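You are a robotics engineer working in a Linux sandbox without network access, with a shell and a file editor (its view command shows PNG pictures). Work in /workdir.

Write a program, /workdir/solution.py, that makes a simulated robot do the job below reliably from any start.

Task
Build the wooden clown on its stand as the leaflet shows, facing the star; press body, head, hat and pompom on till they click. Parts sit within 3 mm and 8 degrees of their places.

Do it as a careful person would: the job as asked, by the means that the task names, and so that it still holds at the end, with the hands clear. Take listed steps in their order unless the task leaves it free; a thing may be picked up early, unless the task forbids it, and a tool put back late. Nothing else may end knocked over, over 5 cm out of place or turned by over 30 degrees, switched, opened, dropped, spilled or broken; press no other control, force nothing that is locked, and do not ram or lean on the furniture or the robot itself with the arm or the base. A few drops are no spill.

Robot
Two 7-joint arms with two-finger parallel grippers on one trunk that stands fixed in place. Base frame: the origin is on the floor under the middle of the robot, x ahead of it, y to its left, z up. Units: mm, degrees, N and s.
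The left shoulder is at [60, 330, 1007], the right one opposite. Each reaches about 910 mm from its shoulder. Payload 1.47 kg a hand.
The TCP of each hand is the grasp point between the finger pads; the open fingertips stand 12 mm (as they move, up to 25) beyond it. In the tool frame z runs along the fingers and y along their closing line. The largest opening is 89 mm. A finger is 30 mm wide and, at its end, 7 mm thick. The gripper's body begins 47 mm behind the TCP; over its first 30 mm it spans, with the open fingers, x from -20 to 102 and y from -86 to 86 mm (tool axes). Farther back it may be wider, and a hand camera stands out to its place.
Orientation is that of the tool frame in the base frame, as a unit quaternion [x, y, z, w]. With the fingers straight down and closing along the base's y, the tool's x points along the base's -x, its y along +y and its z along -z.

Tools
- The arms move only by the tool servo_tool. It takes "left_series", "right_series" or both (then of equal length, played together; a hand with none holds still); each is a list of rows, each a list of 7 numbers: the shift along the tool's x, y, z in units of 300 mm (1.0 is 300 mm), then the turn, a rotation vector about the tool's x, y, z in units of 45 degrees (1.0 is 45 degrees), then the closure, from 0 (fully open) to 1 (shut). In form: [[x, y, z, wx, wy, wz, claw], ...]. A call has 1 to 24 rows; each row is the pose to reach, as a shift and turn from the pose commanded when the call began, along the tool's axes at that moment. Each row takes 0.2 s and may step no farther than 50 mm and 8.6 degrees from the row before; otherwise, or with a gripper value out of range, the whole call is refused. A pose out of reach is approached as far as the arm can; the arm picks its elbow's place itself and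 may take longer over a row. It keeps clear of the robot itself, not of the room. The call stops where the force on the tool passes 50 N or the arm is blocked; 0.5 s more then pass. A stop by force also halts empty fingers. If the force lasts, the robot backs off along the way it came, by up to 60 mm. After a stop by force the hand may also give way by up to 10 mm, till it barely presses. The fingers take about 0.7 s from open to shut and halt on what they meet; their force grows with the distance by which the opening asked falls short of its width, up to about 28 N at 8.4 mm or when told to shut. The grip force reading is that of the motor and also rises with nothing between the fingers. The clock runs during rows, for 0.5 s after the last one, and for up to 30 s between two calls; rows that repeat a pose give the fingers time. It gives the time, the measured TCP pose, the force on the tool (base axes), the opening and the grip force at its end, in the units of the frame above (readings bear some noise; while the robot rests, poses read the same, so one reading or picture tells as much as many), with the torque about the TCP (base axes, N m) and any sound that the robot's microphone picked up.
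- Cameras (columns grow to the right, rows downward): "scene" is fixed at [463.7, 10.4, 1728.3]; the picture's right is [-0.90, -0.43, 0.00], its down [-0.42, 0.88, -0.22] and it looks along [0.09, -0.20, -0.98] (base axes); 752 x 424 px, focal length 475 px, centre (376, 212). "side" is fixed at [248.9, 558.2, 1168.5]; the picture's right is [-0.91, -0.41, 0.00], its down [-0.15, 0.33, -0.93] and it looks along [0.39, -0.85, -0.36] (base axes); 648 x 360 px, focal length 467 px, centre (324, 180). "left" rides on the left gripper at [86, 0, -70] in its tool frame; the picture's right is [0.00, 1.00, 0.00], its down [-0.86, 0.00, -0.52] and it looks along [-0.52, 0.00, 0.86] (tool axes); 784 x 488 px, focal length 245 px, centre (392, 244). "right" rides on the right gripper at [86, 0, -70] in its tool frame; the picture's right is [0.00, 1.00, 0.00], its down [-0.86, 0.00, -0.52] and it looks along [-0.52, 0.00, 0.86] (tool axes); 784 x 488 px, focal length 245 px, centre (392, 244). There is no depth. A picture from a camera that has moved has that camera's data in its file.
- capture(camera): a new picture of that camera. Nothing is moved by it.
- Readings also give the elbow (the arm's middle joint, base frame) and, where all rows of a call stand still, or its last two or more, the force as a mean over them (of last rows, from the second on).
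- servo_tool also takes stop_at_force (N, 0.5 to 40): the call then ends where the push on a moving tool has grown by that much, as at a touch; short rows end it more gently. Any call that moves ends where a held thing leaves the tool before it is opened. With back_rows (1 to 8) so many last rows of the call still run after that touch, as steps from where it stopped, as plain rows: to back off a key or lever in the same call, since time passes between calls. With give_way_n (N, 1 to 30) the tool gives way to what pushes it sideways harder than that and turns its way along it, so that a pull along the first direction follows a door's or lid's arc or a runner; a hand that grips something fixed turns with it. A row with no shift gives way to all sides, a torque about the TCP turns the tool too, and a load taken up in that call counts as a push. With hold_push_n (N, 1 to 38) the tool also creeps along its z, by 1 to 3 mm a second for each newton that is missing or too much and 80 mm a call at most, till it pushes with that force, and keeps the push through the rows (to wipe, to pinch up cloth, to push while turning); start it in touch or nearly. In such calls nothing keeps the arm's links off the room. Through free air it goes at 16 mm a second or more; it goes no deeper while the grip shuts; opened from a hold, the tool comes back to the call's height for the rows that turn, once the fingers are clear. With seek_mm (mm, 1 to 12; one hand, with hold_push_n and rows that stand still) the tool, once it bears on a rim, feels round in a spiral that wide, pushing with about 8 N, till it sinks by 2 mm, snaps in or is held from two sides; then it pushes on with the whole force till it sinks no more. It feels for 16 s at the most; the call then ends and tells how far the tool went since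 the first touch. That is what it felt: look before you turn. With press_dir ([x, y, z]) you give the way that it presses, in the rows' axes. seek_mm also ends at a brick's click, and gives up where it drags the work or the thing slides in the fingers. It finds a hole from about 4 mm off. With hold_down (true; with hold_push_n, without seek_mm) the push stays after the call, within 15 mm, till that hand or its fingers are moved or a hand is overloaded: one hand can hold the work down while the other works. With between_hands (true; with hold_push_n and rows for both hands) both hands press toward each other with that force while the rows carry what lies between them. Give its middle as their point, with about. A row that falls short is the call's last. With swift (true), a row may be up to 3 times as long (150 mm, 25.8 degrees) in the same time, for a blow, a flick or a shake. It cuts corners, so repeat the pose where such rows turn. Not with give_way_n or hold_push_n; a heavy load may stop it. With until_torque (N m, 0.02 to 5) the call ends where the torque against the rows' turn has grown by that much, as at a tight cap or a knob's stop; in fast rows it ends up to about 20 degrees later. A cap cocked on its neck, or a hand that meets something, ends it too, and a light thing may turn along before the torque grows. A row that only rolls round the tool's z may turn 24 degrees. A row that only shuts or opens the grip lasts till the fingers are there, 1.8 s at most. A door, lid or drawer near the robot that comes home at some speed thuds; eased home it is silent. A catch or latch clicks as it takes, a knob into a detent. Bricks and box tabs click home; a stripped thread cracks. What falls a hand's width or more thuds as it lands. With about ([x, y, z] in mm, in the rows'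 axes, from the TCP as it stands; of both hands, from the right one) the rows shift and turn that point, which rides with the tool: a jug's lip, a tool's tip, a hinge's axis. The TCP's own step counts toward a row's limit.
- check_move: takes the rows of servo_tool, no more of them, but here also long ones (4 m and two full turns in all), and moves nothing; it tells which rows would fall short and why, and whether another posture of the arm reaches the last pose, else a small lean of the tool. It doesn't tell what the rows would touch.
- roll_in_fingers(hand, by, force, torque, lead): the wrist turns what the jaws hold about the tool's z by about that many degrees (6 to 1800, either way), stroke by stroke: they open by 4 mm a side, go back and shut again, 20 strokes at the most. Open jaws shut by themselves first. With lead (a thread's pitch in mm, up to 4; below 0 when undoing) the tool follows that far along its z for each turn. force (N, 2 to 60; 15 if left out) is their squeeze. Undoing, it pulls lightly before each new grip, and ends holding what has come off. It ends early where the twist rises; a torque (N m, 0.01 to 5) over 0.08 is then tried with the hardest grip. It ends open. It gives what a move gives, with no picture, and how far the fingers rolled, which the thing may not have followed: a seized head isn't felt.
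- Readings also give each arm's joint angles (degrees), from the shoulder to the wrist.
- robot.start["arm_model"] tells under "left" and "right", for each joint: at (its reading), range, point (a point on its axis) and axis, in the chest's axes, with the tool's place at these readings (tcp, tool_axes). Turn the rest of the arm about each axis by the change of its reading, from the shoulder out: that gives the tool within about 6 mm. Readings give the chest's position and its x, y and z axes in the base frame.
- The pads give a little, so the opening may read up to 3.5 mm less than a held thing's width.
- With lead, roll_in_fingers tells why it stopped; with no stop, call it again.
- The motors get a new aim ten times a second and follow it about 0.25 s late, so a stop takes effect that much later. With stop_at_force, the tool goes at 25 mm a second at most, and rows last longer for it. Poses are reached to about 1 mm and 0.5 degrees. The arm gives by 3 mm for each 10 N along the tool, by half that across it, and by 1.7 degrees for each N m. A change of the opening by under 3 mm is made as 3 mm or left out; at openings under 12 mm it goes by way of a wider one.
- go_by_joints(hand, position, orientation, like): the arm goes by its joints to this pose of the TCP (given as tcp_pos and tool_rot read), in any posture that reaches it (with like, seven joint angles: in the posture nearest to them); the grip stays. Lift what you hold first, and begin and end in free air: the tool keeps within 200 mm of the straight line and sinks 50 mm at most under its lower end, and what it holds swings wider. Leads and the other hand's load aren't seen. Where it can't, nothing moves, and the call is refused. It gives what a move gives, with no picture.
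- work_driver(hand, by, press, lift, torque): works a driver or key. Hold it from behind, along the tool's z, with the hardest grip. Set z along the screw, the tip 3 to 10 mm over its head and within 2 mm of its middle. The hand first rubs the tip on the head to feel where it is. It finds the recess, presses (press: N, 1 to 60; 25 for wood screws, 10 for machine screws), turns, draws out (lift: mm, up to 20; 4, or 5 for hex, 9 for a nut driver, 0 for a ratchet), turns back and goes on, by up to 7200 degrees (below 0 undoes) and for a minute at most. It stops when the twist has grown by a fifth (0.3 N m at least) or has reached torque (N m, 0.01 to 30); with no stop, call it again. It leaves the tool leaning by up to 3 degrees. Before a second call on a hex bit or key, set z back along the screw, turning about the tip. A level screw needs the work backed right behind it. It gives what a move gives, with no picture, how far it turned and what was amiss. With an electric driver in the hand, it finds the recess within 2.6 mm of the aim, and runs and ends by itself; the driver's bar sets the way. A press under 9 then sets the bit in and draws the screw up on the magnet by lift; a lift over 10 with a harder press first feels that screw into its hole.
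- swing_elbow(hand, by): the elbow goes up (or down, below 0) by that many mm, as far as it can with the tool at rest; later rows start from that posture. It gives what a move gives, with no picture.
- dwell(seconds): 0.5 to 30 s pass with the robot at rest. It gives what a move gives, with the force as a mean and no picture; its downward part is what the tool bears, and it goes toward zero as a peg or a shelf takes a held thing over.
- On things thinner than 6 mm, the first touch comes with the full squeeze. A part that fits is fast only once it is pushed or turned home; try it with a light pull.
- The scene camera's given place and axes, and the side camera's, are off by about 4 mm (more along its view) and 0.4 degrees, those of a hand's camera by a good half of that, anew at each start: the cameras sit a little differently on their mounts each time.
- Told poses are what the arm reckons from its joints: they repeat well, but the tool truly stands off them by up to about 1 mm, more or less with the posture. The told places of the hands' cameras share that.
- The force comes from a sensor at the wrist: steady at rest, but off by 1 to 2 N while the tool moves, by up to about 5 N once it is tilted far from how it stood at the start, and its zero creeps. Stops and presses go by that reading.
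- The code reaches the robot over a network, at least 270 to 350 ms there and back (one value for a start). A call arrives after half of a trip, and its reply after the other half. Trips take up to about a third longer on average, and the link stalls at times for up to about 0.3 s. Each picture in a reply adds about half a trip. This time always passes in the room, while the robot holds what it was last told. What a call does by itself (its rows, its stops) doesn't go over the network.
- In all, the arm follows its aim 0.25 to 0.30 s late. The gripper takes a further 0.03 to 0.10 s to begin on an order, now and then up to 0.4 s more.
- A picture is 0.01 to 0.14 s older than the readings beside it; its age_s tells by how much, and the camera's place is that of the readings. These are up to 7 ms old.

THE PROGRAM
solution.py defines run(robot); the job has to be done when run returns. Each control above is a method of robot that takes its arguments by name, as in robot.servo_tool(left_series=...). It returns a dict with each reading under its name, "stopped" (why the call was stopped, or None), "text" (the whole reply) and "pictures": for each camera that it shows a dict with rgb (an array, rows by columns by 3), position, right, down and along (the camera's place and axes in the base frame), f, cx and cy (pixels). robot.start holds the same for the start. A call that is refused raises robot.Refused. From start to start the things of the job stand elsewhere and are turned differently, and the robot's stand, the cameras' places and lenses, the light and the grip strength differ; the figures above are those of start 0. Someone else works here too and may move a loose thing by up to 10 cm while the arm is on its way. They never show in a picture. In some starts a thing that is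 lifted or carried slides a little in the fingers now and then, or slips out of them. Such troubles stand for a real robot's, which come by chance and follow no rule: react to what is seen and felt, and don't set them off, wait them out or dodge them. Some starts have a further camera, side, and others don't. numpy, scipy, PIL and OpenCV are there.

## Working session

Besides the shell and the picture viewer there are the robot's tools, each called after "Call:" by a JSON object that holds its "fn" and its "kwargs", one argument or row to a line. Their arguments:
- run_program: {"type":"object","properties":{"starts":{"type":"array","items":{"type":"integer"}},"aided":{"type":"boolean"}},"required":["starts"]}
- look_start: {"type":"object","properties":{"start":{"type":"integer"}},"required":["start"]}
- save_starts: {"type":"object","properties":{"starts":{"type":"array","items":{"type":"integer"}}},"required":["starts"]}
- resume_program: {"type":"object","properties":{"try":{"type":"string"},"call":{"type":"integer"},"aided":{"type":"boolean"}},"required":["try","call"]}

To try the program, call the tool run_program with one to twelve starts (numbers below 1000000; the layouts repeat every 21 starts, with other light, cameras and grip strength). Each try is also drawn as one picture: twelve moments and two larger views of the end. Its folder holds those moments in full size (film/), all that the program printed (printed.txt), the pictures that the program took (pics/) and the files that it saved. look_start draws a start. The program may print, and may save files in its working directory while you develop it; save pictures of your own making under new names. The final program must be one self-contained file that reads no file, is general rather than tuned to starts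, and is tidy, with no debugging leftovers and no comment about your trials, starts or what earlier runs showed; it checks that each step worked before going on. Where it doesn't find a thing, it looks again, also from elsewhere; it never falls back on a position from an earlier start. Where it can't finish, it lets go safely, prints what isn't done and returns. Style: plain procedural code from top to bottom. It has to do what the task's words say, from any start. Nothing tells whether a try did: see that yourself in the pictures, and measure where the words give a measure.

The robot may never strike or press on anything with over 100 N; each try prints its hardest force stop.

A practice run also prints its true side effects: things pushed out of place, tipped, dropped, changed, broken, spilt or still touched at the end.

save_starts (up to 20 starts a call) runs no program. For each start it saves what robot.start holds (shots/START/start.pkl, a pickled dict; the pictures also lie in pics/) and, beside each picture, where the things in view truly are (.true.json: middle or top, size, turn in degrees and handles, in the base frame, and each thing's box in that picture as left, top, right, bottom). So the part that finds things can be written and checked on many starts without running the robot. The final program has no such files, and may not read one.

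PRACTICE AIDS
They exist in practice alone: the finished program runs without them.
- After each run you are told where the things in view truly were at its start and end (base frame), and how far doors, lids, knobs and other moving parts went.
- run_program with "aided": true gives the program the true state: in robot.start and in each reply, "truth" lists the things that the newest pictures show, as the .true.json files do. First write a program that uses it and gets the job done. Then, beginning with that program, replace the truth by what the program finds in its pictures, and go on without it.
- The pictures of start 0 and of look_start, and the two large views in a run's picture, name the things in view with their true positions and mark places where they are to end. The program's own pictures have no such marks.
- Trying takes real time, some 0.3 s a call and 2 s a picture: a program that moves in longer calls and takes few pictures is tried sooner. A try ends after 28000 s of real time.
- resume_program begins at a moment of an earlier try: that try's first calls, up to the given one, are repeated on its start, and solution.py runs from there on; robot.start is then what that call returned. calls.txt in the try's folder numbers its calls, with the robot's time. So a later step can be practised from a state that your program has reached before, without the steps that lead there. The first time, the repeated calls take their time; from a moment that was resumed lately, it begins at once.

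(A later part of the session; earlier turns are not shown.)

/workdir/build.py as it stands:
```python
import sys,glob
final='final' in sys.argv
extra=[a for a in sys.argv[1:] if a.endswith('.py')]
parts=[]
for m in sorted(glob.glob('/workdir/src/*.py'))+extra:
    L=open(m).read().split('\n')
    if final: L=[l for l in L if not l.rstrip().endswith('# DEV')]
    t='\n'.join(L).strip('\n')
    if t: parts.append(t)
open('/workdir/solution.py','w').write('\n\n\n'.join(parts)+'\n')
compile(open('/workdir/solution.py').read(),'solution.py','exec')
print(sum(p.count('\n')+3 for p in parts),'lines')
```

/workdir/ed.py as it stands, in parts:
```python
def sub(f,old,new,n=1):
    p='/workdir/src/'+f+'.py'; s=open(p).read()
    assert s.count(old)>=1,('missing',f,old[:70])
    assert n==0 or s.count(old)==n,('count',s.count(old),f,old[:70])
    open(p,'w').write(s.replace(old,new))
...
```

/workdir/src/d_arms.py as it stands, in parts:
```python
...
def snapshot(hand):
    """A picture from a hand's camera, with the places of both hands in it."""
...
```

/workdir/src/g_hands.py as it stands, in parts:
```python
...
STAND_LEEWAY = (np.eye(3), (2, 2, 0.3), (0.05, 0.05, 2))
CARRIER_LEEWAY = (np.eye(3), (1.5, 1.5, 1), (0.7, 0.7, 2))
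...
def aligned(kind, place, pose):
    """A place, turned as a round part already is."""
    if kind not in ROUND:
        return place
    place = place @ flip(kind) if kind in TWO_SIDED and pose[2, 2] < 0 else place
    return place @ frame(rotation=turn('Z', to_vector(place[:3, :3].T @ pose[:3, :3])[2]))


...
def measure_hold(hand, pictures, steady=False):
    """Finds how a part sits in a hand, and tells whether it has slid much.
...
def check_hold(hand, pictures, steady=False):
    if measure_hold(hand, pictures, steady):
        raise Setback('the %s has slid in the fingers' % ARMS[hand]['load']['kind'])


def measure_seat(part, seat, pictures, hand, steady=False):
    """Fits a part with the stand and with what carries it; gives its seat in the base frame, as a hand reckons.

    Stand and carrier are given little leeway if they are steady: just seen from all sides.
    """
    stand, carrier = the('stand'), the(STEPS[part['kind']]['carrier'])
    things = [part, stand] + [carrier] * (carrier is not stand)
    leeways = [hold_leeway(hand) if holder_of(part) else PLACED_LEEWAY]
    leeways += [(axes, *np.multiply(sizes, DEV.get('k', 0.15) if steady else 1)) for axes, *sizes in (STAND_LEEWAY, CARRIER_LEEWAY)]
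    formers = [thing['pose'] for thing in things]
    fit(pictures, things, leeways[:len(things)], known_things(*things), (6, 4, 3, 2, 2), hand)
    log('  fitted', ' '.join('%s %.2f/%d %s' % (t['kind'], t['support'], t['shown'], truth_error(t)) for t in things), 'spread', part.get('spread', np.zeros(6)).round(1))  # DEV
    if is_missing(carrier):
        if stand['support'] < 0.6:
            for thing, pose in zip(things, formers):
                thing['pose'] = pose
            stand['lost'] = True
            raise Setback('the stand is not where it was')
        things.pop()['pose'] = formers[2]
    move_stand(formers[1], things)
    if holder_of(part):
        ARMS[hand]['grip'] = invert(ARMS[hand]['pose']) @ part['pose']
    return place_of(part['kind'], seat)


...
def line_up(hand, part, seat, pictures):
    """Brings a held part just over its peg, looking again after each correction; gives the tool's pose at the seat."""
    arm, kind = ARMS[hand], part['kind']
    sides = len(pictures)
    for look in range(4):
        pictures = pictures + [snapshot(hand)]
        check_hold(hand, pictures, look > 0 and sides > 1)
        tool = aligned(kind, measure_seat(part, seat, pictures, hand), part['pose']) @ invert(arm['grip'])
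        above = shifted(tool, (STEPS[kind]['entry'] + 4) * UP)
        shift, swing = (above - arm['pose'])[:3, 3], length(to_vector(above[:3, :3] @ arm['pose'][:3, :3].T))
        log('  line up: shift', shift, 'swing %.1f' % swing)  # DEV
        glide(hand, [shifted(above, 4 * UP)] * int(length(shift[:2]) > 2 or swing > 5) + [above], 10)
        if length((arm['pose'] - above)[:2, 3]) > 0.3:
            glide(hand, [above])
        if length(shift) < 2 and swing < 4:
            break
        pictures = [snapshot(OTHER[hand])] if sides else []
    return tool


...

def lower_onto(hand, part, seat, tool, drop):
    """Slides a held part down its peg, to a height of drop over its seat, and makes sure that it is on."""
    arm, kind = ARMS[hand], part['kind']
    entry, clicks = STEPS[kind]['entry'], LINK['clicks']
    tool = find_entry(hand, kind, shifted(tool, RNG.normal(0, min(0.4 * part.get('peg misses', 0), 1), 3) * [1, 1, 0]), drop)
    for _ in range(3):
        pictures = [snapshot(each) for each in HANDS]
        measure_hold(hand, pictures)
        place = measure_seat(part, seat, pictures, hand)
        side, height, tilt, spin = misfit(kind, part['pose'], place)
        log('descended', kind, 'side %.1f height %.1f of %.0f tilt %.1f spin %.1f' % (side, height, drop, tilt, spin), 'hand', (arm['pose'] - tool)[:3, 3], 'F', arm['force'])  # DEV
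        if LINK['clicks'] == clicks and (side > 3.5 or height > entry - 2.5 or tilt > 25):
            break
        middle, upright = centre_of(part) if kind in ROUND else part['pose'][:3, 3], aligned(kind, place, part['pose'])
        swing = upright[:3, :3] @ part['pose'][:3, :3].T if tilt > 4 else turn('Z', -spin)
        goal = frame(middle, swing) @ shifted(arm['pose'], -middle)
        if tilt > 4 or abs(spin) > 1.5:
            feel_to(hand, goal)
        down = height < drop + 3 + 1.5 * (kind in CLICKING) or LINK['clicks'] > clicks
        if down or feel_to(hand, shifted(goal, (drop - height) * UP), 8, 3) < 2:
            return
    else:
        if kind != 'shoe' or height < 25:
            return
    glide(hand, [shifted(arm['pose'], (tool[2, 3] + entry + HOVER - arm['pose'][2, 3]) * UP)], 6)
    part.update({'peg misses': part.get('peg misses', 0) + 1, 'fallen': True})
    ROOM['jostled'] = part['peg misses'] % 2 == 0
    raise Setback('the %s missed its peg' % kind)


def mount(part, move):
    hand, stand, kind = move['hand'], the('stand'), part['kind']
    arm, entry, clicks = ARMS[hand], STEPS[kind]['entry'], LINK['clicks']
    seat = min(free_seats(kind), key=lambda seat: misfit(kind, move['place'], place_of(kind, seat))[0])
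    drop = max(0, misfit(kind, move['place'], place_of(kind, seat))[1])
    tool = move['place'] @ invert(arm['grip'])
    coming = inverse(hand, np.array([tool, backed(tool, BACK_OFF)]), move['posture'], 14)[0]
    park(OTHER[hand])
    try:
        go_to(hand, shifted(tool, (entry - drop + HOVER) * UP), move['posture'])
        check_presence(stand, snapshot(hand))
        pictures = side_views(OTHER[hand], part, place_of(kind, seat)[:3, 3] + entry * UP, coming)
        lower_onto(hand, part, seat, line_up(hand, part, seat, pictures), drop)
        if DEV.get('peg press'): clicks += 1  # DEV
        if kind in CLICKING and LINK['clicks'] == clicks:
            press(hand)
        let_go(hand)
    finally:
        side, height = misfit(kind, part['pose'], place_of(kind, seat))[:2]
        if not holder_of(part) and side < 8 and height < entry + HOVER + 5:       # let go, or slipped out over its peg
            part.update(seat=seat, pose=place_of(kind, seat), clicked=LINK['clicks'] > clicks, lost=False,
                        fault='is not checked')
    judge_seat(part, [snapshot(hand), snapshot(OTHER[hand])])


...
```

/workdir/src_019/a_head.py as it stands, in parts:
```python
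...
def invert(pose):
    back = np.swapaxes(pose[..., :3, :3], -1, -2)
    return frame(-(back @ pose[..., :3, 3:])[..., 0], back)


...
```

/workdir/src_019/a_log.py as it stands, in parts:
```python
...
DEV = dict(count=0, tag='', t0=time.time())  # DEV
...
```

```bash
cd /workdir && cat > e.py <<'EOF'
from ed import *
sub('g_hands', '''    leeways += [(axes, *np.multiply(sizes, DEV.get('k', 0.15) if steady else 1)) for axes, *sizes in (STAND_LEEWAY, CARRIER_LEEWAY)]
''', '''    for axes, *sizes in (STAND_LEEWAY, CARRIER_LEEWAY):
        leeways.append((axes, *np.multiply(sizes, 0.15 if steady else 1)))
''')
sub('g_hands', '''        pictures = pictures + [snapshot(hand)]
        check_hold(hand, pictures, look > 0 and sides > 1)
        tool = aligned(kind, measure_seat(part, seat, pictures, hand), part['pose']) @ invert(arm['grip'])
''', '''        pictures, steady = pictures + [snapshot(hand)], look > 0 and sides > 1
        check_hold(hand, pictures, steady)
        tool = aligned(kind, measure_seat(part, seat, pictures, hand, steady), part['pose']) @ invert(arm['grip'])
''')
sub('g_hands', "def lower_onto(hand, part, seat, tool, drop):", "def lower_onto(hand, part, seat, tool, drop, steady):")
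sub('g_hands', """        measure_hold(hand, pictures)
        place = measure_seat(part, seat, pictures, hand)
""", """        measure_hold(hand, pictures)
        place = measure_seat(part, seat, pictures, hand, steady)
""")
sub('g_hands', "lower_onto(hand, part, seat, line_up(hand, part, seat, pictures), drop)", "lower_onto(hand, part, seat, line_up(hand, part, seat, pictures), drop, len(pictures) > 1)")
EOF
./py e.py; cat src/f_plan.py
```

```text
# ---------------------------------------------------------------- planning grips

TIP_SPOTS = ((0, 5.2), (0, 3.8), (11.2, 3.5), (-11.2, 3.5))    # on the pad: off its middle, and back from its tip
DEEP_SPOTS = ((0, 12), (0, 6), (8, 7), (-8, 7))
PINCHES = dict(     # where the pads meet a part, its width there, their closing line, an axis it may turn about, a cost
    shoe=[((0, 0, 6.5), 20.8, 0, None, 0), ((0, -9.4, 5.2), 23.0, 0, None, 0), ((0, -18.8, 5.2), 23.0, 0, None, 0.5),
          ((0, -10, 5.2), 40.9, 1, None, 2.5)],
    frill=[((0, 0, 6.5), 25.8, 0, None, 0)],
    bead=[((0, 0, 12), 25.6, 0, None, 0)],
    body=[((0, 0, 18), 58.4, 0, None, 0), ((0, 0, 18), 37.6, 1, None, 0)],
    arm=[((3, 0, 8), 15.0, 1, 0, 1.5), ((18, 0, 8), 14.2, 1, 0, 0), ((28, 0, 8), 13.6, 1, 0, 0),
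         ((19.1, 0, 8), 53.8, 0, None, 1.5)],
    ruff=[((0, 0, 6.5), 53.0, 0, None, 0)],
    head=[((0, 0, 20), 46.4, 0, 2, 0)],
    hair=[((0, 0, 6.5), 44.0, 0, None, 0)],
    hat=[((0, 0, 6.5), 29.0, 0, None, 0)],
    pompom=[((0, 0, 6.5), 17.0, 0, None, 0)],
    balloon=[((0, 0, 101), 26.7, 0, None, 0), ((0, 0, 64), 4.9, 0, None, 0), ((0, 0, 45), 4.9, 0, None, 0)])
PLAY = 8.0             # by so much the fingers open wider than a part, at least
BACK_OFF = 45.0        # from so far back along the fingers a hand comes in
HOVER = 14.0           # so high over its peg a part is lined up
LIFT = 35.0            # so high a part is raised before it is carried off
REGRIP_COST = 7.0


def grips_for(part):
    """Ways to hold a part: the tool's poses in the part's frame, the widths held, and a cost for slight holds."""
    kind, up = part['kind'], part['pose'][2, :3]
    spots = np.array(DEEP_SPOTS if kind in ('bead', 'body', 'head', 'balloon') else TIP_SPOTS, float)
    pitches = np.arange(0, 360, 15.0)
    found = []
    for middle, width, closing, axis, toll in PINCHES[kind]:
        lines = np.eye(3)[[closing]]
        if axis is not None:
            level = unit(np.cross(np.eye(3)[axis], up + 1e-3))
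            lines = from_vector(np.arange(0, 180, 15.0)[:, None] * np.eye(3)[axis]) @ level
        down = np.eye(3)[2 if axis is None else axis] * -1
        axes = np.stack([np.cross(lines, down), lines, np.tile(down, (len(lines), 1))], -1)
        axes = (axes[:, None, None] @ turn('YZ', pitches[:, None], np.array([0, 180]))).reshape(-1, 3, 3)
        held = frame(np.c_[-spots[:, 0], 0 * spots[:, 0], spots[:, 1] - fingertip(width)])
        tools = (frame(middle, axes[:, None]) @ held).reshape(-1, 4, 4)
        slight = np.tile(4 / np.minimum(15 - np.abs(spots[:, 0]), spots[:, 1]), len(axes))
        if kind == 'arm':
            pin = apply(invert(tools), MODELS[kind]['marks'])
            slight += 2 * ((np.abs(pin[..., 0]) < 17) & (pin[..., 2] < fingertip(width) + 2)).mean(1)
        fits = hand_gap(tools, width + 4, MODELS[kind]['points'][::2], 2) > 0.8
        found.append((tools[fits], np.full(fits.sum(), width), slight[fits] + toll))
    return [np.concatenate(column) for column in zip(*found)]


def odd_grips(part, count=1000):
    """Like grips_for, for a part that is hard to get at: any way from above in which the pads squeeze it squarely."""
    model = MODELS[part['kind']]
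    points = model['points'][thin_out(model['points'], 2 + model['radius'] / 20)]
    tilts, lying = RNG.uniform(0, 75, count), apply(part['pose'], points)
    rolls = RNG.choice([0, 180], count) + RNG.uniform(-90, 90, count) * np.minimum(1, 12 / (tilts + 1))
    axes = aim(RNG.uniform(-90, 90, count), tilts, rolls)
    tips = lying[RNG.integers(len(points), size=(2, count))].mean(0)
    tips += (axes @ RNG.uniform((-14, 0, 0), (14, 0, 12), (count, 3))[..., None])[..., 0]
    tips[:, 2] = np.maximum(tips[:, 2], lying[:, 2].min() + 2 + np.abs(axes[:, 2, :2]) @ (15.5, 22))
    tips, axes = apply(invert(part['pose']), tips), part['pose'][:3, :3].T @ axes
    local = apply(invert(frame(tips, axes)), points)
    margins = np.minimum(15 - np.abs(local[..., 0]), -local[..., 2])
    across = np.where((margins > 0) & (local[..., 2] > -38), local[..., 1], np.nan)
    across[:, 0] = np.where(np.isnan(across).all(1), 0, across[:, 0])
    sides = np.nanmin(across, 1), np.nanmax(across, 1)
    touching = [np.abs(across - side[:, None]) < 0.7 for side in sides]
    first, second = ((local * touch[..., None]).sum(1) / touch.sum(1)[:, None] for touch in touching)
    margins = np.minimum(*[np.where(touch, margins, 0).max(1) for touch in touching])
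    widths = np.ceil((sides[1] - sides[0]) / 2) * 2
    skews = angle_between(second - first, (0, 1, 0))
    good = (margins > 3) & (skews < 22) & (widths > 3) & (widths < 70)
    tips, axes, widths = (tips + axes[:, :, 1] * (sides[0] + sides[1])[:, None] / 2)[good], axes[good], widths[good]
    tools = backed(frame(tips, axes), fingertip(widths)[:, None])
    fits = np.zeros(len(tools), bool)
    for width in np.unique(widths):
        fits[widths == width] = hand_gap(tools[widths == width], width + 4, points, 2) > 0.8
    slight = 2 + (4 / np.maximum(margins, 1) + skews / 10)[good] + length(tips - model['middle']) / 15
    return tools[fits], widths[fits], slight[fits]


def flip(kind):
    """Turns a two-sided ring over, in its own frame."""
    return frame(2 * MODELS[kind]['middle'][2] * UP, turn('X', 180))


def alike_poses(kind, pose):
    """All the poses in which a part fills the same place."""
    if kind not in ROUND:
        return pose[None]
    up = pose[2, :3]
    spins = frame(rotation=turn('Z', np.arange(0, 360, 15.0) + (heading(up) + 90 if abs(up[2]) < 0.9 else 0)))
    return pose @ (np.r_[spins, spins @ flip(kind)] if kind in TWO_SIDED and up[2] < 0.7 else spins)


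def rate(hand, tools, widths, obstacles, rise, alone=False):
    """What it costs a hand to hold something at each tool pose, to back off and to rise; and its postures."""
    costs, postures = np.full(len(tools), np.inf), np.zeros((len(tools), 7))
    wrists = backed(tools, 250)[:, :3, 3]
    near = np.flatnonzero((length(wrists - ARMS[hand]['pivots'][1]) < 740) & (room_gap(wrists) > 55))
    smear = np.concatenate([obstacles - drop * UP for drop in np.linspace(0, rise, int(rise / 5) + 2)])
    smear = np.concatenate([obstacles, smear[thin_out(smear, 3)]])
    smear = smear[smear[:, 2] > ROOM['top']]
    for width in np.unique(widths[near]):
        live = near[widths[near] == width]
        for opening in (width, width + PLAY):
            corners = np.concatenate([piece['corners'] for piece in hand_pieces(opening)])
            live = live[room_gap(apply(tools[live], corners[:16])).min(1) > 1]
            live = live[room_gap(apply(tools[live], corners[16:])).min(1) > 3]
        if not len(live):
            continue
        joints, reached = inverse(hand, tools[live])
        live, joints = live[reached], joints[reached]
        gaps = np.full(len(live), 12.0)
        for opening in (width + PLAY, width):
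            gaps = np.minimum(gaps, hand_gap(tools[live], opening, smear, 12))
            live, joints, gaps = live[gaps > 1], joints[gaps > 1], gaps[gaps > 1]
        if not len(live):
            continue
        fine = hand_gap(backed(tools[live], BACK_OFF / 2), width + PLAY, obstacles, 12) > 1
        effort, room = 0, 60
        for poses in (tools[live], backed(tools[live], BACK_OFF), shifted(tools[live], rise * UP)):
            moved, reached = inverse(hand, poses, joints, 9)
            fine &= reached & (np.abs(moved - joints).max(1) < 40)
            effort = np.maximum(effort, strain(moved))
            room = np.minimum(room, arm_gaps(hand, moved, obstacles, None if alone else ARMS[OTHER[hand]]['parked']))
        sight = angle_between(tools[live, :3, :3] @ (-1, 0, 1), -UP)
        cost = (4 * effort + 3 * np.maximum(0, 1 - gaps / 8) ** 2 + 3 * np.maximum(0, 1 - room / 40) ** 2
                + 0.5 * (sight / 45) ** 2)
        costs[live], postures[live] = np.where(fine & (room > 8), cost, np.inf), joints
    return costs, postures


def rate_places(hand, places, grips, widths, obstacles, rise, load=None):
    """For rows of alike part poses and some grips: the least costs, with their part poses and postures.

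    It costs more if the points of a load can't be brought in along the fingers.
    """
    tools = places[:, None] @ grips[None, :, None]
    shape, tools = tools.shape[:3], tools.reshape(-1, 4, 4)
    costs, postures = rate(hand, tools, np.broadcast_to(widths[:, None], shape).ravel(), obstacles, rise)
    live = np.isfinite(costs)
    if load is not None and live.any():
        swept = load - tools[live, None, None, :3, 2] * np.arange(10, 61, 10)[:, None, None]
        costs[live] += 6 * (KDTree(obstacles).query(swept, distance_upper_bound=6)[0].min((1, 2)) < 6)
    costs = costs.reshape(shape)
    row, grip, best = np.arange(len(places))[:, None], np.arange(len(grips)), costs.argmin(2)
    return costs.min(2), places[row, best], postures.reshape(shape + (7,))[row, grip, best]


def seats_of(kind):
    return [frame(seat[:3], turn('Z', seat[3])) for seat in STEPS[kind]['seats']]


def holder_of(part):
    return next((hand for hand in HANDS if ARMS[hand]['load'] is part), None)


def obstacles_besides(part):
    return np.concatenate([points_of([thing for thing in standing_things() if thing is not part]), ROOM['clutter']])


def rate_seats(hand, part, seats, grips, widths):
    """Like rate_places, for the best of some seats.  A ring may be let go higher up its peg, at a cost."""
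    kind, obstacles, entry = part['kind'], obstacles_besides(part), STEPS[part['kind']]['entry']
    costs, places, postures = np.full(len(grips), np.inf), np.zeros((len(grips), 4, 4)), np.zeros((len(grips), 7))
    stick = seats[0][:3, 3] + np.arange(entry + HOVER, 125, 6)[:, None] * UP if kind == 'balloon' else None
    highest = 22 if kind == 'shoe' else (entry - 7) * (kind in LOOSE)
    for drop in [drop for drop in (0, 6, 13, 22, 33) if drop <= highest]:
        toll = np.sqrt(drop / 4) * (1 if kind in ROUND else 2.5)
        open_ = np.flatnonzero(costs > toll + 1)
        rows = np.concatenate([alike_poses(kind, shifted(seat, drop * UP)) for seat in seats])[None]
        rated = rate_places(hand, rows, grips[open_], widths[open_], obstacles, entry - drop + HOVER, stick)
        cost, place, posture = (column[0] for column in rated)
        better = cost + toll < costs[open_]
        chosen = open_[better]
        costs[chosen], places[chosen], postures[chosen] = cost[better] + toll, place[better], posture[better]
    return costs, places, postures


def free_spots(part, count):
    """Roomy spots on the table, within easy reach."""
    spots = np.mgrid[ROOM['front'] + 65:730:12, ROOM['wall'] + 110:170:12].reshape(2, -1).T
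    taken = obstacles_besides(part)
    room = length(spots[:, None] - taken[thin_out(taken * [1, 1, 0], 6), :2]).min(1) - MODELS[part['kind']]['radius']
    worth = np.where(room > 8, np.minimum(room, 50) - length(spots - (600, -90)) / 12, -np.inf)
    found = []
    while len(found) < count and np.isfinite(worth.max()):
        found.append(np.r_[spots[worth.argmax()], 0])
        worth[length(spots - found[-1][:2]) < 90] = -np.inf
    return found


def resting_places(part):
    """Rows of alike poses in which a part may be set down, and what each costs."""
    kind = part['kind']
    rests, others = [np.eye(3)] * (kind not in ('arm', 'balloon')), MODELS[kind]['rests']
    while len(others) and len(rests) < 4:
        close = angle_between(others[:, None, 2], others[:, 2]) < 25
        common = close.sum(1).argmax()
        if all(angle_between(others[common, 2], rest[2]) > 40 for rest in rests) and not (
                kind in ROUND and any(abs(others[common, 2, 2] - rest[2, 2]) < 0.3 for rest in rests)):
            rests.append(others[common])
        others = others[~close[common]]
    rows, costs = [], []
    for spot in free_spots(part, 3):
        for rest in rests:
            flat = abs(rest[2, 2]) > 0.95
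            for yaw in [0] if flat and kind in ROUND else range(0, 360, 30):
                rows.append(alike_poses(kind, set_on_table(kind, turn('Z', yaw) @ rest, spot)))
                costs.append(0.0 if flat else 2.0)
    widest = max(map(len, rows), default=1)
    return np.array([np.resize(row, (widest, 4, 4)) for row in rows]).reshape(-1, widest, 4, 4), np.array(costs)


def rate_meetings(grips, widths):
    """For each pair of grips what it costs that both hands hold the part at once."""
    gaps = np.full((len(grips), len(grips)), -1.0)
    apart = angle_between(grips[:, None, :3, 2], grips[:, :3, 2])
    for width in np.unique(widths):
        for i in np.flatnonzero(widths == width):
            others = np.flatnonzero(apart[i] > 80)
            points = hand_points(width + PLAY)
            points = apply(grips[i], points[(points[:, 2] > -12) | (np.arange(len(points)) % 4 == 0)])
            for other in np.unique(widths[others]):
                same = others[widths[others] == other]
                gaps[i, same] = hand_gap(grips[same], other + PLAY, points, 10)
    gaps = np.minimum(gaps, gaps.T)
    return np.where(gaps > 2.5, 4 * np.maximum(0, 1 - gaps / 9) ** 2 + ((apart - 150) / 60) ** 2, np.inf)


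def first_holds(part, obstacles):
    """Grips, their widths, their costs as later grips, and for each hand their rating as the first grip."""
    grips, widths, slight = grips_for(part)
    hand = holder_of(part)
    if hand:
        grips, widths = np.r_[[invert(ARMS[hand]['grip'])], grips], np.r_[ARMS[hand]['width'], widths]
        costs = np.r_[0, np.full(len(slight), np.inf)]
        return grips, widths, np.r_[np.inf, slight], {hand: [costs], OTHER[hand]: [costs + np.inf]}
    plain, rounds = len(grips), 12 + 4 * min(part.get('setbacks', 0), 4)
    picks = rate_picks(part, alike_poses(part['kind'], part['pose']), grips, widths, slight, obstacles)
    if min(picks[hand][0].min() for hand in HANDS) > 6:
        odd = [np.concatenate(column) for column in zip(*[odd_grips(part) for _ in range(rounds)])]
        more = rate_picks(part, part['pose'][None], *odd, obstacles)
        grips, widths, slight = map(np.concatenate, zip((grips, widths, slight), odd))
        picks = {hand: list(map(np.concatenate, zip(picks[hand], more[hand]))) for hand in HANDS}
    slight[plain:] = np.inf
    return grips, widths, slight, picks


def pick_cost(part, obstacles=None):
    picks = first_holds(part, obstacles_besides(part) if obstacles is None else obstacles)[3]
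    return min(rating[0].min() for rating in picks.values())


def rate_picks(part, poses, grips, widths, slight, obstacles):
    """For each hand, how well some grips lift a part from where it lies.  After misses, chance has a say."""
    picks = {}
    for hand in HANDS:
        costs, places, postures = (column[0] for column in rate_places(hand, poses[None], grips, widths, obstacles, LIFT))
        picks[hand] = [costs + slight + part.get('misses', 0) * RNG.random(len(grips)), places, postures]
    return picks


def plan_moves(part, seats, shun_hold=False):
    """The cheapest way that takes a part to a seat, by way of other grips if need be, up to where it is let go.

    A move names an action ('pick', 'pass', 'set down' or 'mount'), the hand, the grip with its
    width and, except for passing, the part's pose and the arm's posture.  If there is no way, the
    part is at most picked up.  A hold that is shunned is changed before the part is mounted.
    """
    grips, widths, slight, picks = first_holds(part, obstacles_besides(part))
    index = np.flatnonzero(np.isfinite(np.minimum(*[picks[hand][0] for hand in HANDS])))
    if not len(index):
        return []
    for regrip in (False, True):
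        if regrip:
            spare = RNG.permutation(np.flatnonzero(np.isfinite(slight)))[:900]
            ranks = [picks[hand][0] for hand in HANDS] + [np.full(len(grips), np.inf) for hand in HANDS]
            for hand, rank in zip(HANDS, ranks[2:]):
                rank[spare] = rate_seats(hand, part, seats, grips[spare], widths[spare])[0] + slight[spare]
            best = [np.argsort(rank + 1.5 * RNG.random(len(rank)))[:min(50, np.isfinite(rank).sum())] for rank in ranks]
            index = np.unique(np.concatenate(best + [spare[:50]]))
        mounts = {hand: rate_seats(hand, part, seats, grips[index], widths[index]) for hand in HANDS}
        if shun_hold:
            mounts[holder_of(part)][0][0] = np.inf
        ways = {hand: mounts[hand][0][None] for hand in HANDS}
        if regrip:
            places, tolls = resting_places(part)
            rests = {hand: rate_places(hand, places, grips[index], widths[index], obstacles_besides(part), LIFT)
                     for hand in HANDS}
            meetings = rate_meetings(grips[index], widths[index])
            for _ in range(3):
                onward = {hand: ways[hand].min(0) + slight[index] + REGRIP_COST for hand in HANDS}
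                from_rest = tolls + np.minimum(*[(rests[hand][0] + onward[hand]).min(1) for hand in HANDS])
                ways = {hand: np.r_[mounts[hand][0][None], meetings.T + onward[OTHER[hand]][:, None],
                                    rests[hand][0] + from_rest[:, None]] for hand in HANDS}
        totals = np.array([picks[hand][0][index] + ways[hand].min(0) for hand in HANDS])
        if totals.min() < REGRIP_COST + 3 * (not holder_of(part)):
            break
    if not np.isfinite(totals.min()):
        hand = min(HANDS, key=lambda hand: picks[hand][0].min())
        return [] if holder_of(part) else [move_of('pick', hand, grips, widths, picks[hand], picks[hand][0].argmin())]
    side, i = np.unravel_index(totals.argmin(), totals.shape)
    hand = HANDS[side]
    log('plan', part['kind'], hand, 'total %.1f' % totals.min(), 'first %.1f' % picks[hand][0][index[i]], 'grips', len(grips), len(index))  # DEV
    moves = [] if holder_of(part) else [move_of('pick', hand, grips, widths, picks[hand], index[i])]
    while 0 < ways[hand][:, i].argmin() <= len(index):
        hand, i = OTHER[hand], ways[hand][:, i].argmin() - 1
        moves.append(dict(action='pass', hand=hand, grip=grips[index[i]], width=widths[index[i]]))
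    row = ways[hand][:, i].argmin() - 1 - len(index)
    action, rated = ('mount', mounts[hand]) if row < 0 else ('set down', [column[row] for column in rests[hand]])
    return moves + [move_of(action, hand, grips[index], widths[index], rated, i)]


def move_of(action, hand, grips, widths, rated, i):
    return dict(action=action, hand=hand, grip=grips[i], width=widths[i], place=rated[1][i], posture=rated[2][i])


def plan_aside(part):
    """Moves that take a part out of the way in good time, if the growing clown would hem it in."""
    kind, kinds = part['kind'], list(STEPS)
    earlier = kinds[:kinds.index(kind)]
    clown = [dict(kind=each, pose=the('stand')['pose'] @ seat) for each in earlier + ['arm'] * (kind == 'arm')
             for seat in seats_of(each)]
    coming = points_of(clown + [thing for thing in known_things(part) if thing['kind'] not in earlier])
    coming = np.concatenate([coming, ROOM['clutter']])
    limit = pick_cost(part, coming) - REGRIP_COST
    if limit < 0:
        return []
    obstacles, choices = obstacles_besides(part), []
    grips, widths, slight, picks = first_holds(part, obstacles)
    spots = [spot for spot in free_spots(part, 5) if length(spot[:2] - the('stand')['pose'][:2, 3]) > 120]
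    axes = turn('Z', np.arange(0, 360, 20.0)) @ part['pose'][:3, :3]
    for hand in HANDS:
        index = np.argsort(picks[hand][0])[:min(40, (picks[hand][0] < limit).sum())]
        for spot in spots if len(index) else []:
            places = set_on_table(kind, axes, spot)[None]
            rated = [column[0] for column in rate_places(hand, places, grips[index], widths[index], obstacles, LIFT)]
            totals = picks[hand][0][index] + rated[0]
            choices.append((totals.min(), [move_of('pick', hand, grips, widths, picks[hand], index[totals.argmin()]),
                                           move_of('set down', hand, grips[index], widths[index], rated, totals.argmin())]))
    cost, moves = min(choices, key=lambda choice: choice[0], default=(np.inf, []))
    log('aside', kind, 'limit %.1f cost %.1f' % (limit, cost))  # DEV
    if np.isfinite(cost):
        return moves
    return [move for move in plan_shove(part, coming) if move['frees'] or np.isinf(limit)] if limit > 3 else []


def shoving_tools(own, way, count=1500):
    """Poses of the shut fingers for moving a part (its points) some way: behind it, or on it if it is low.

    Also gives how far each is behind the part, and a cost for narrow or glancing pushes.
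    """
    middle, bottom, across = own.mean(0), own[:, 2].min(), np.cross(UP, way)
    crest = own[(own[:, 2] - 0.1 * length((own - middle)[:, :2]) ** 2).argmax()]
    axes = aim(RNG.uniform(-110, 110, count), RNG.uniform(0, 65, count), RNG.choice(4, count) * 90 + RNG.normal(0, 5, count))
    on_top = RNG.random(count) < 0.5 * (crest[2] - bottom < 18)
    behind, aside = RNG.uniform((5, -12), (25, 12), (count, 2)).T * ~on_top
    rear = middle + np.c_[-behind - ((middle - own) @ way).max(), aside] @ [way, across]
    rear[:, 2] = bottom
    corners = np.concatenate([piece['corners'] for piece in hand_pieces(0)[:2]]) @ np.swapaxes(axes, 1, 2)
    lowest = corners[..., 2:] < corners[..., 2:].min(1, keepdims=True) + 1.5
    tools = frame(np.where(on_top[:, None], crest, rear) + 3 * UP - (corners * lowest).sum(1) / lowest.sum(1), axes)
    costs = np.where(on_top, 3, 5 * (1 - np.abs(axes[:, :, 0] @ across)) + np.abs(aside) / 6)
    return tools, behind, np.where(on_top | (axes[:, :, 2] @ way > -0.5), costs + RNG.random(count), np.inf)


def plan_shove(part, coming):
    """The best shove, as a list of one move or none, that frees a hemmed-in part of some coming obstacles."""
    model, start, own = MODELS[part['kind']], part['pose'], points_of([part])
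    obstacles, strokes, choices = obstacles_besides(part), np.arange(0, 76, 5.0), []
    near = obstacles[length(obstacles - centre_of(part)) < model['radius'] + 90]
    for way in turn('Z', np.arange(0, 360, 30.0) + heading(the('stand')['pose'][:3, 0]))[:, :, 0]:
        gaps = distance_to(model['core'], apply(invert(shifted(start, strokes[:, None] * way)), near)).min(1, initial=20)
        ends = own[::10] + strokes[:, None, None] * way
        free = (gaps > min(gaps[0], 2) - 2) & (edge_gap(ends).min(1) > min(25, edge_gap(own).min() - 1))
        stroke = strokes[np.minimum.accumulate(free & (ends[..., 0].min(1) > ROOM['front'] + 45))].max(initial=0)
        if stroke < 25:
            continue
        tools, behind, slight = shoving_tools(own, way)
        pushes, shut, moves = (stroke + np.maximum(0, behind - 8))[:, None] * way, np.zeros(len(tools)), []
        for hand in HANDS:
            costs, postures = rate(hand, tools, shut, np.r_[obstacles, own], 0)
            costs += slight
            for share in (0.25, 0.5, 0.75, 1):
                live = np.isfinite(costs)
                costs[live] += rate(hand, shifted(tools, share * pushes)[live], shut[live], obstacles, 0)[0] / 4
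            i = costs.argmin()
            moves.append(dict(action='shove', cost=costs[i], hand=hand, tool=tools[i], posture=postures[i],
                              stroke=pushes[i], on_top=behind[i] == 0))
        move = min(moves, key=lambda move: move['cost'])
        if np.isfinite(move['cost']):
            pushed = dict(part, pose=shifted(start, stroke * way))
            cost, apart = pick_cost(pushed, coming), length(centre_of(pushed) - centre_of(the('stand')))
            move.update(cost=move['cost'] + 2 * min(15, cost) - apart / 8, frees=np.isfinite(cost))
            choices.append(move)
            log('shove', heading(way).round(), stroke, move['hand'], 'on top' * int(move['on_top']), 'cost %.1f' % move['cost'])  # DEV
    return sorted(choices, key=lambda move: move['cost'])[:1]


def plan_touch(part, grips, widths, slight, goal):
    """The best of some grips for taking a placed part where it is, and moving it a little to a goal."""
    lying, obstacles = alike_poses(part['kind'], part['pose'])[None], obstacles_besides(part)
    change, choices = goal @ invert(part['pose']), []
    for hand in HANDS:
        rated = [column[0] for column in rate_places(hand, lying, grips, widths, obstacles, 0)]
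        costs = rated[0] + slight + part.get('misses', 0) * RNG.random(len(grips))
        live = np.flatnonzero(np.isfinite(costs))
        costs[live] += rate(hand, change @ rated[1][live] @ grips[live], widths[live], obstacles, 0)[0]
        choices.append((costs.min(), move_of('pick', hand, grips, widths, rated, costs.argmin())))
    cost, move = min(choices, key=lambda choice: choice[0])
    log('plan touch', part['kind'], move['hand'], 'cost %.1f' % cost, 'tilt %.0f' % angle_between((move['place'] @ move['grip'])[:3, 2], -UP))  # DEV
    if not np.isfinite(cost):
        raise Setback('no hand gets at the %s in its place' % part['kind'])
    return move


def pressing_grips(kind):
    """Grips of the peg on top of a part in which the lowest edges of the fingertips bear on the part."""
    height, width = CLICKING[kind]
    azimuths, tilts, rolls = np.array(np.meshgrid(np.arange(0, 1 if kind in ROUND else 360, 15.0),
                                                  np.arange(10, 51, 10.0), (0.0, 180.0))).reshape(3, -1)
    corners = np.c_[np.where(rolls == 0, -14, 14), 0 * rolls, 0 * rolls + fingertip(width)]
    grips = frame((height + 1.2) * UP, aim(azimuths, tilts, rolls)) @ frame(-corners)
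    return grips, np.full(len(grips), width), tilts / 15
```

```bash
cd /workdir && ./py build.py && cp -r src src_020 && ./py -c "import ast;ast.parse(open('solution.py').read())"
```

```text
2886 lines
```

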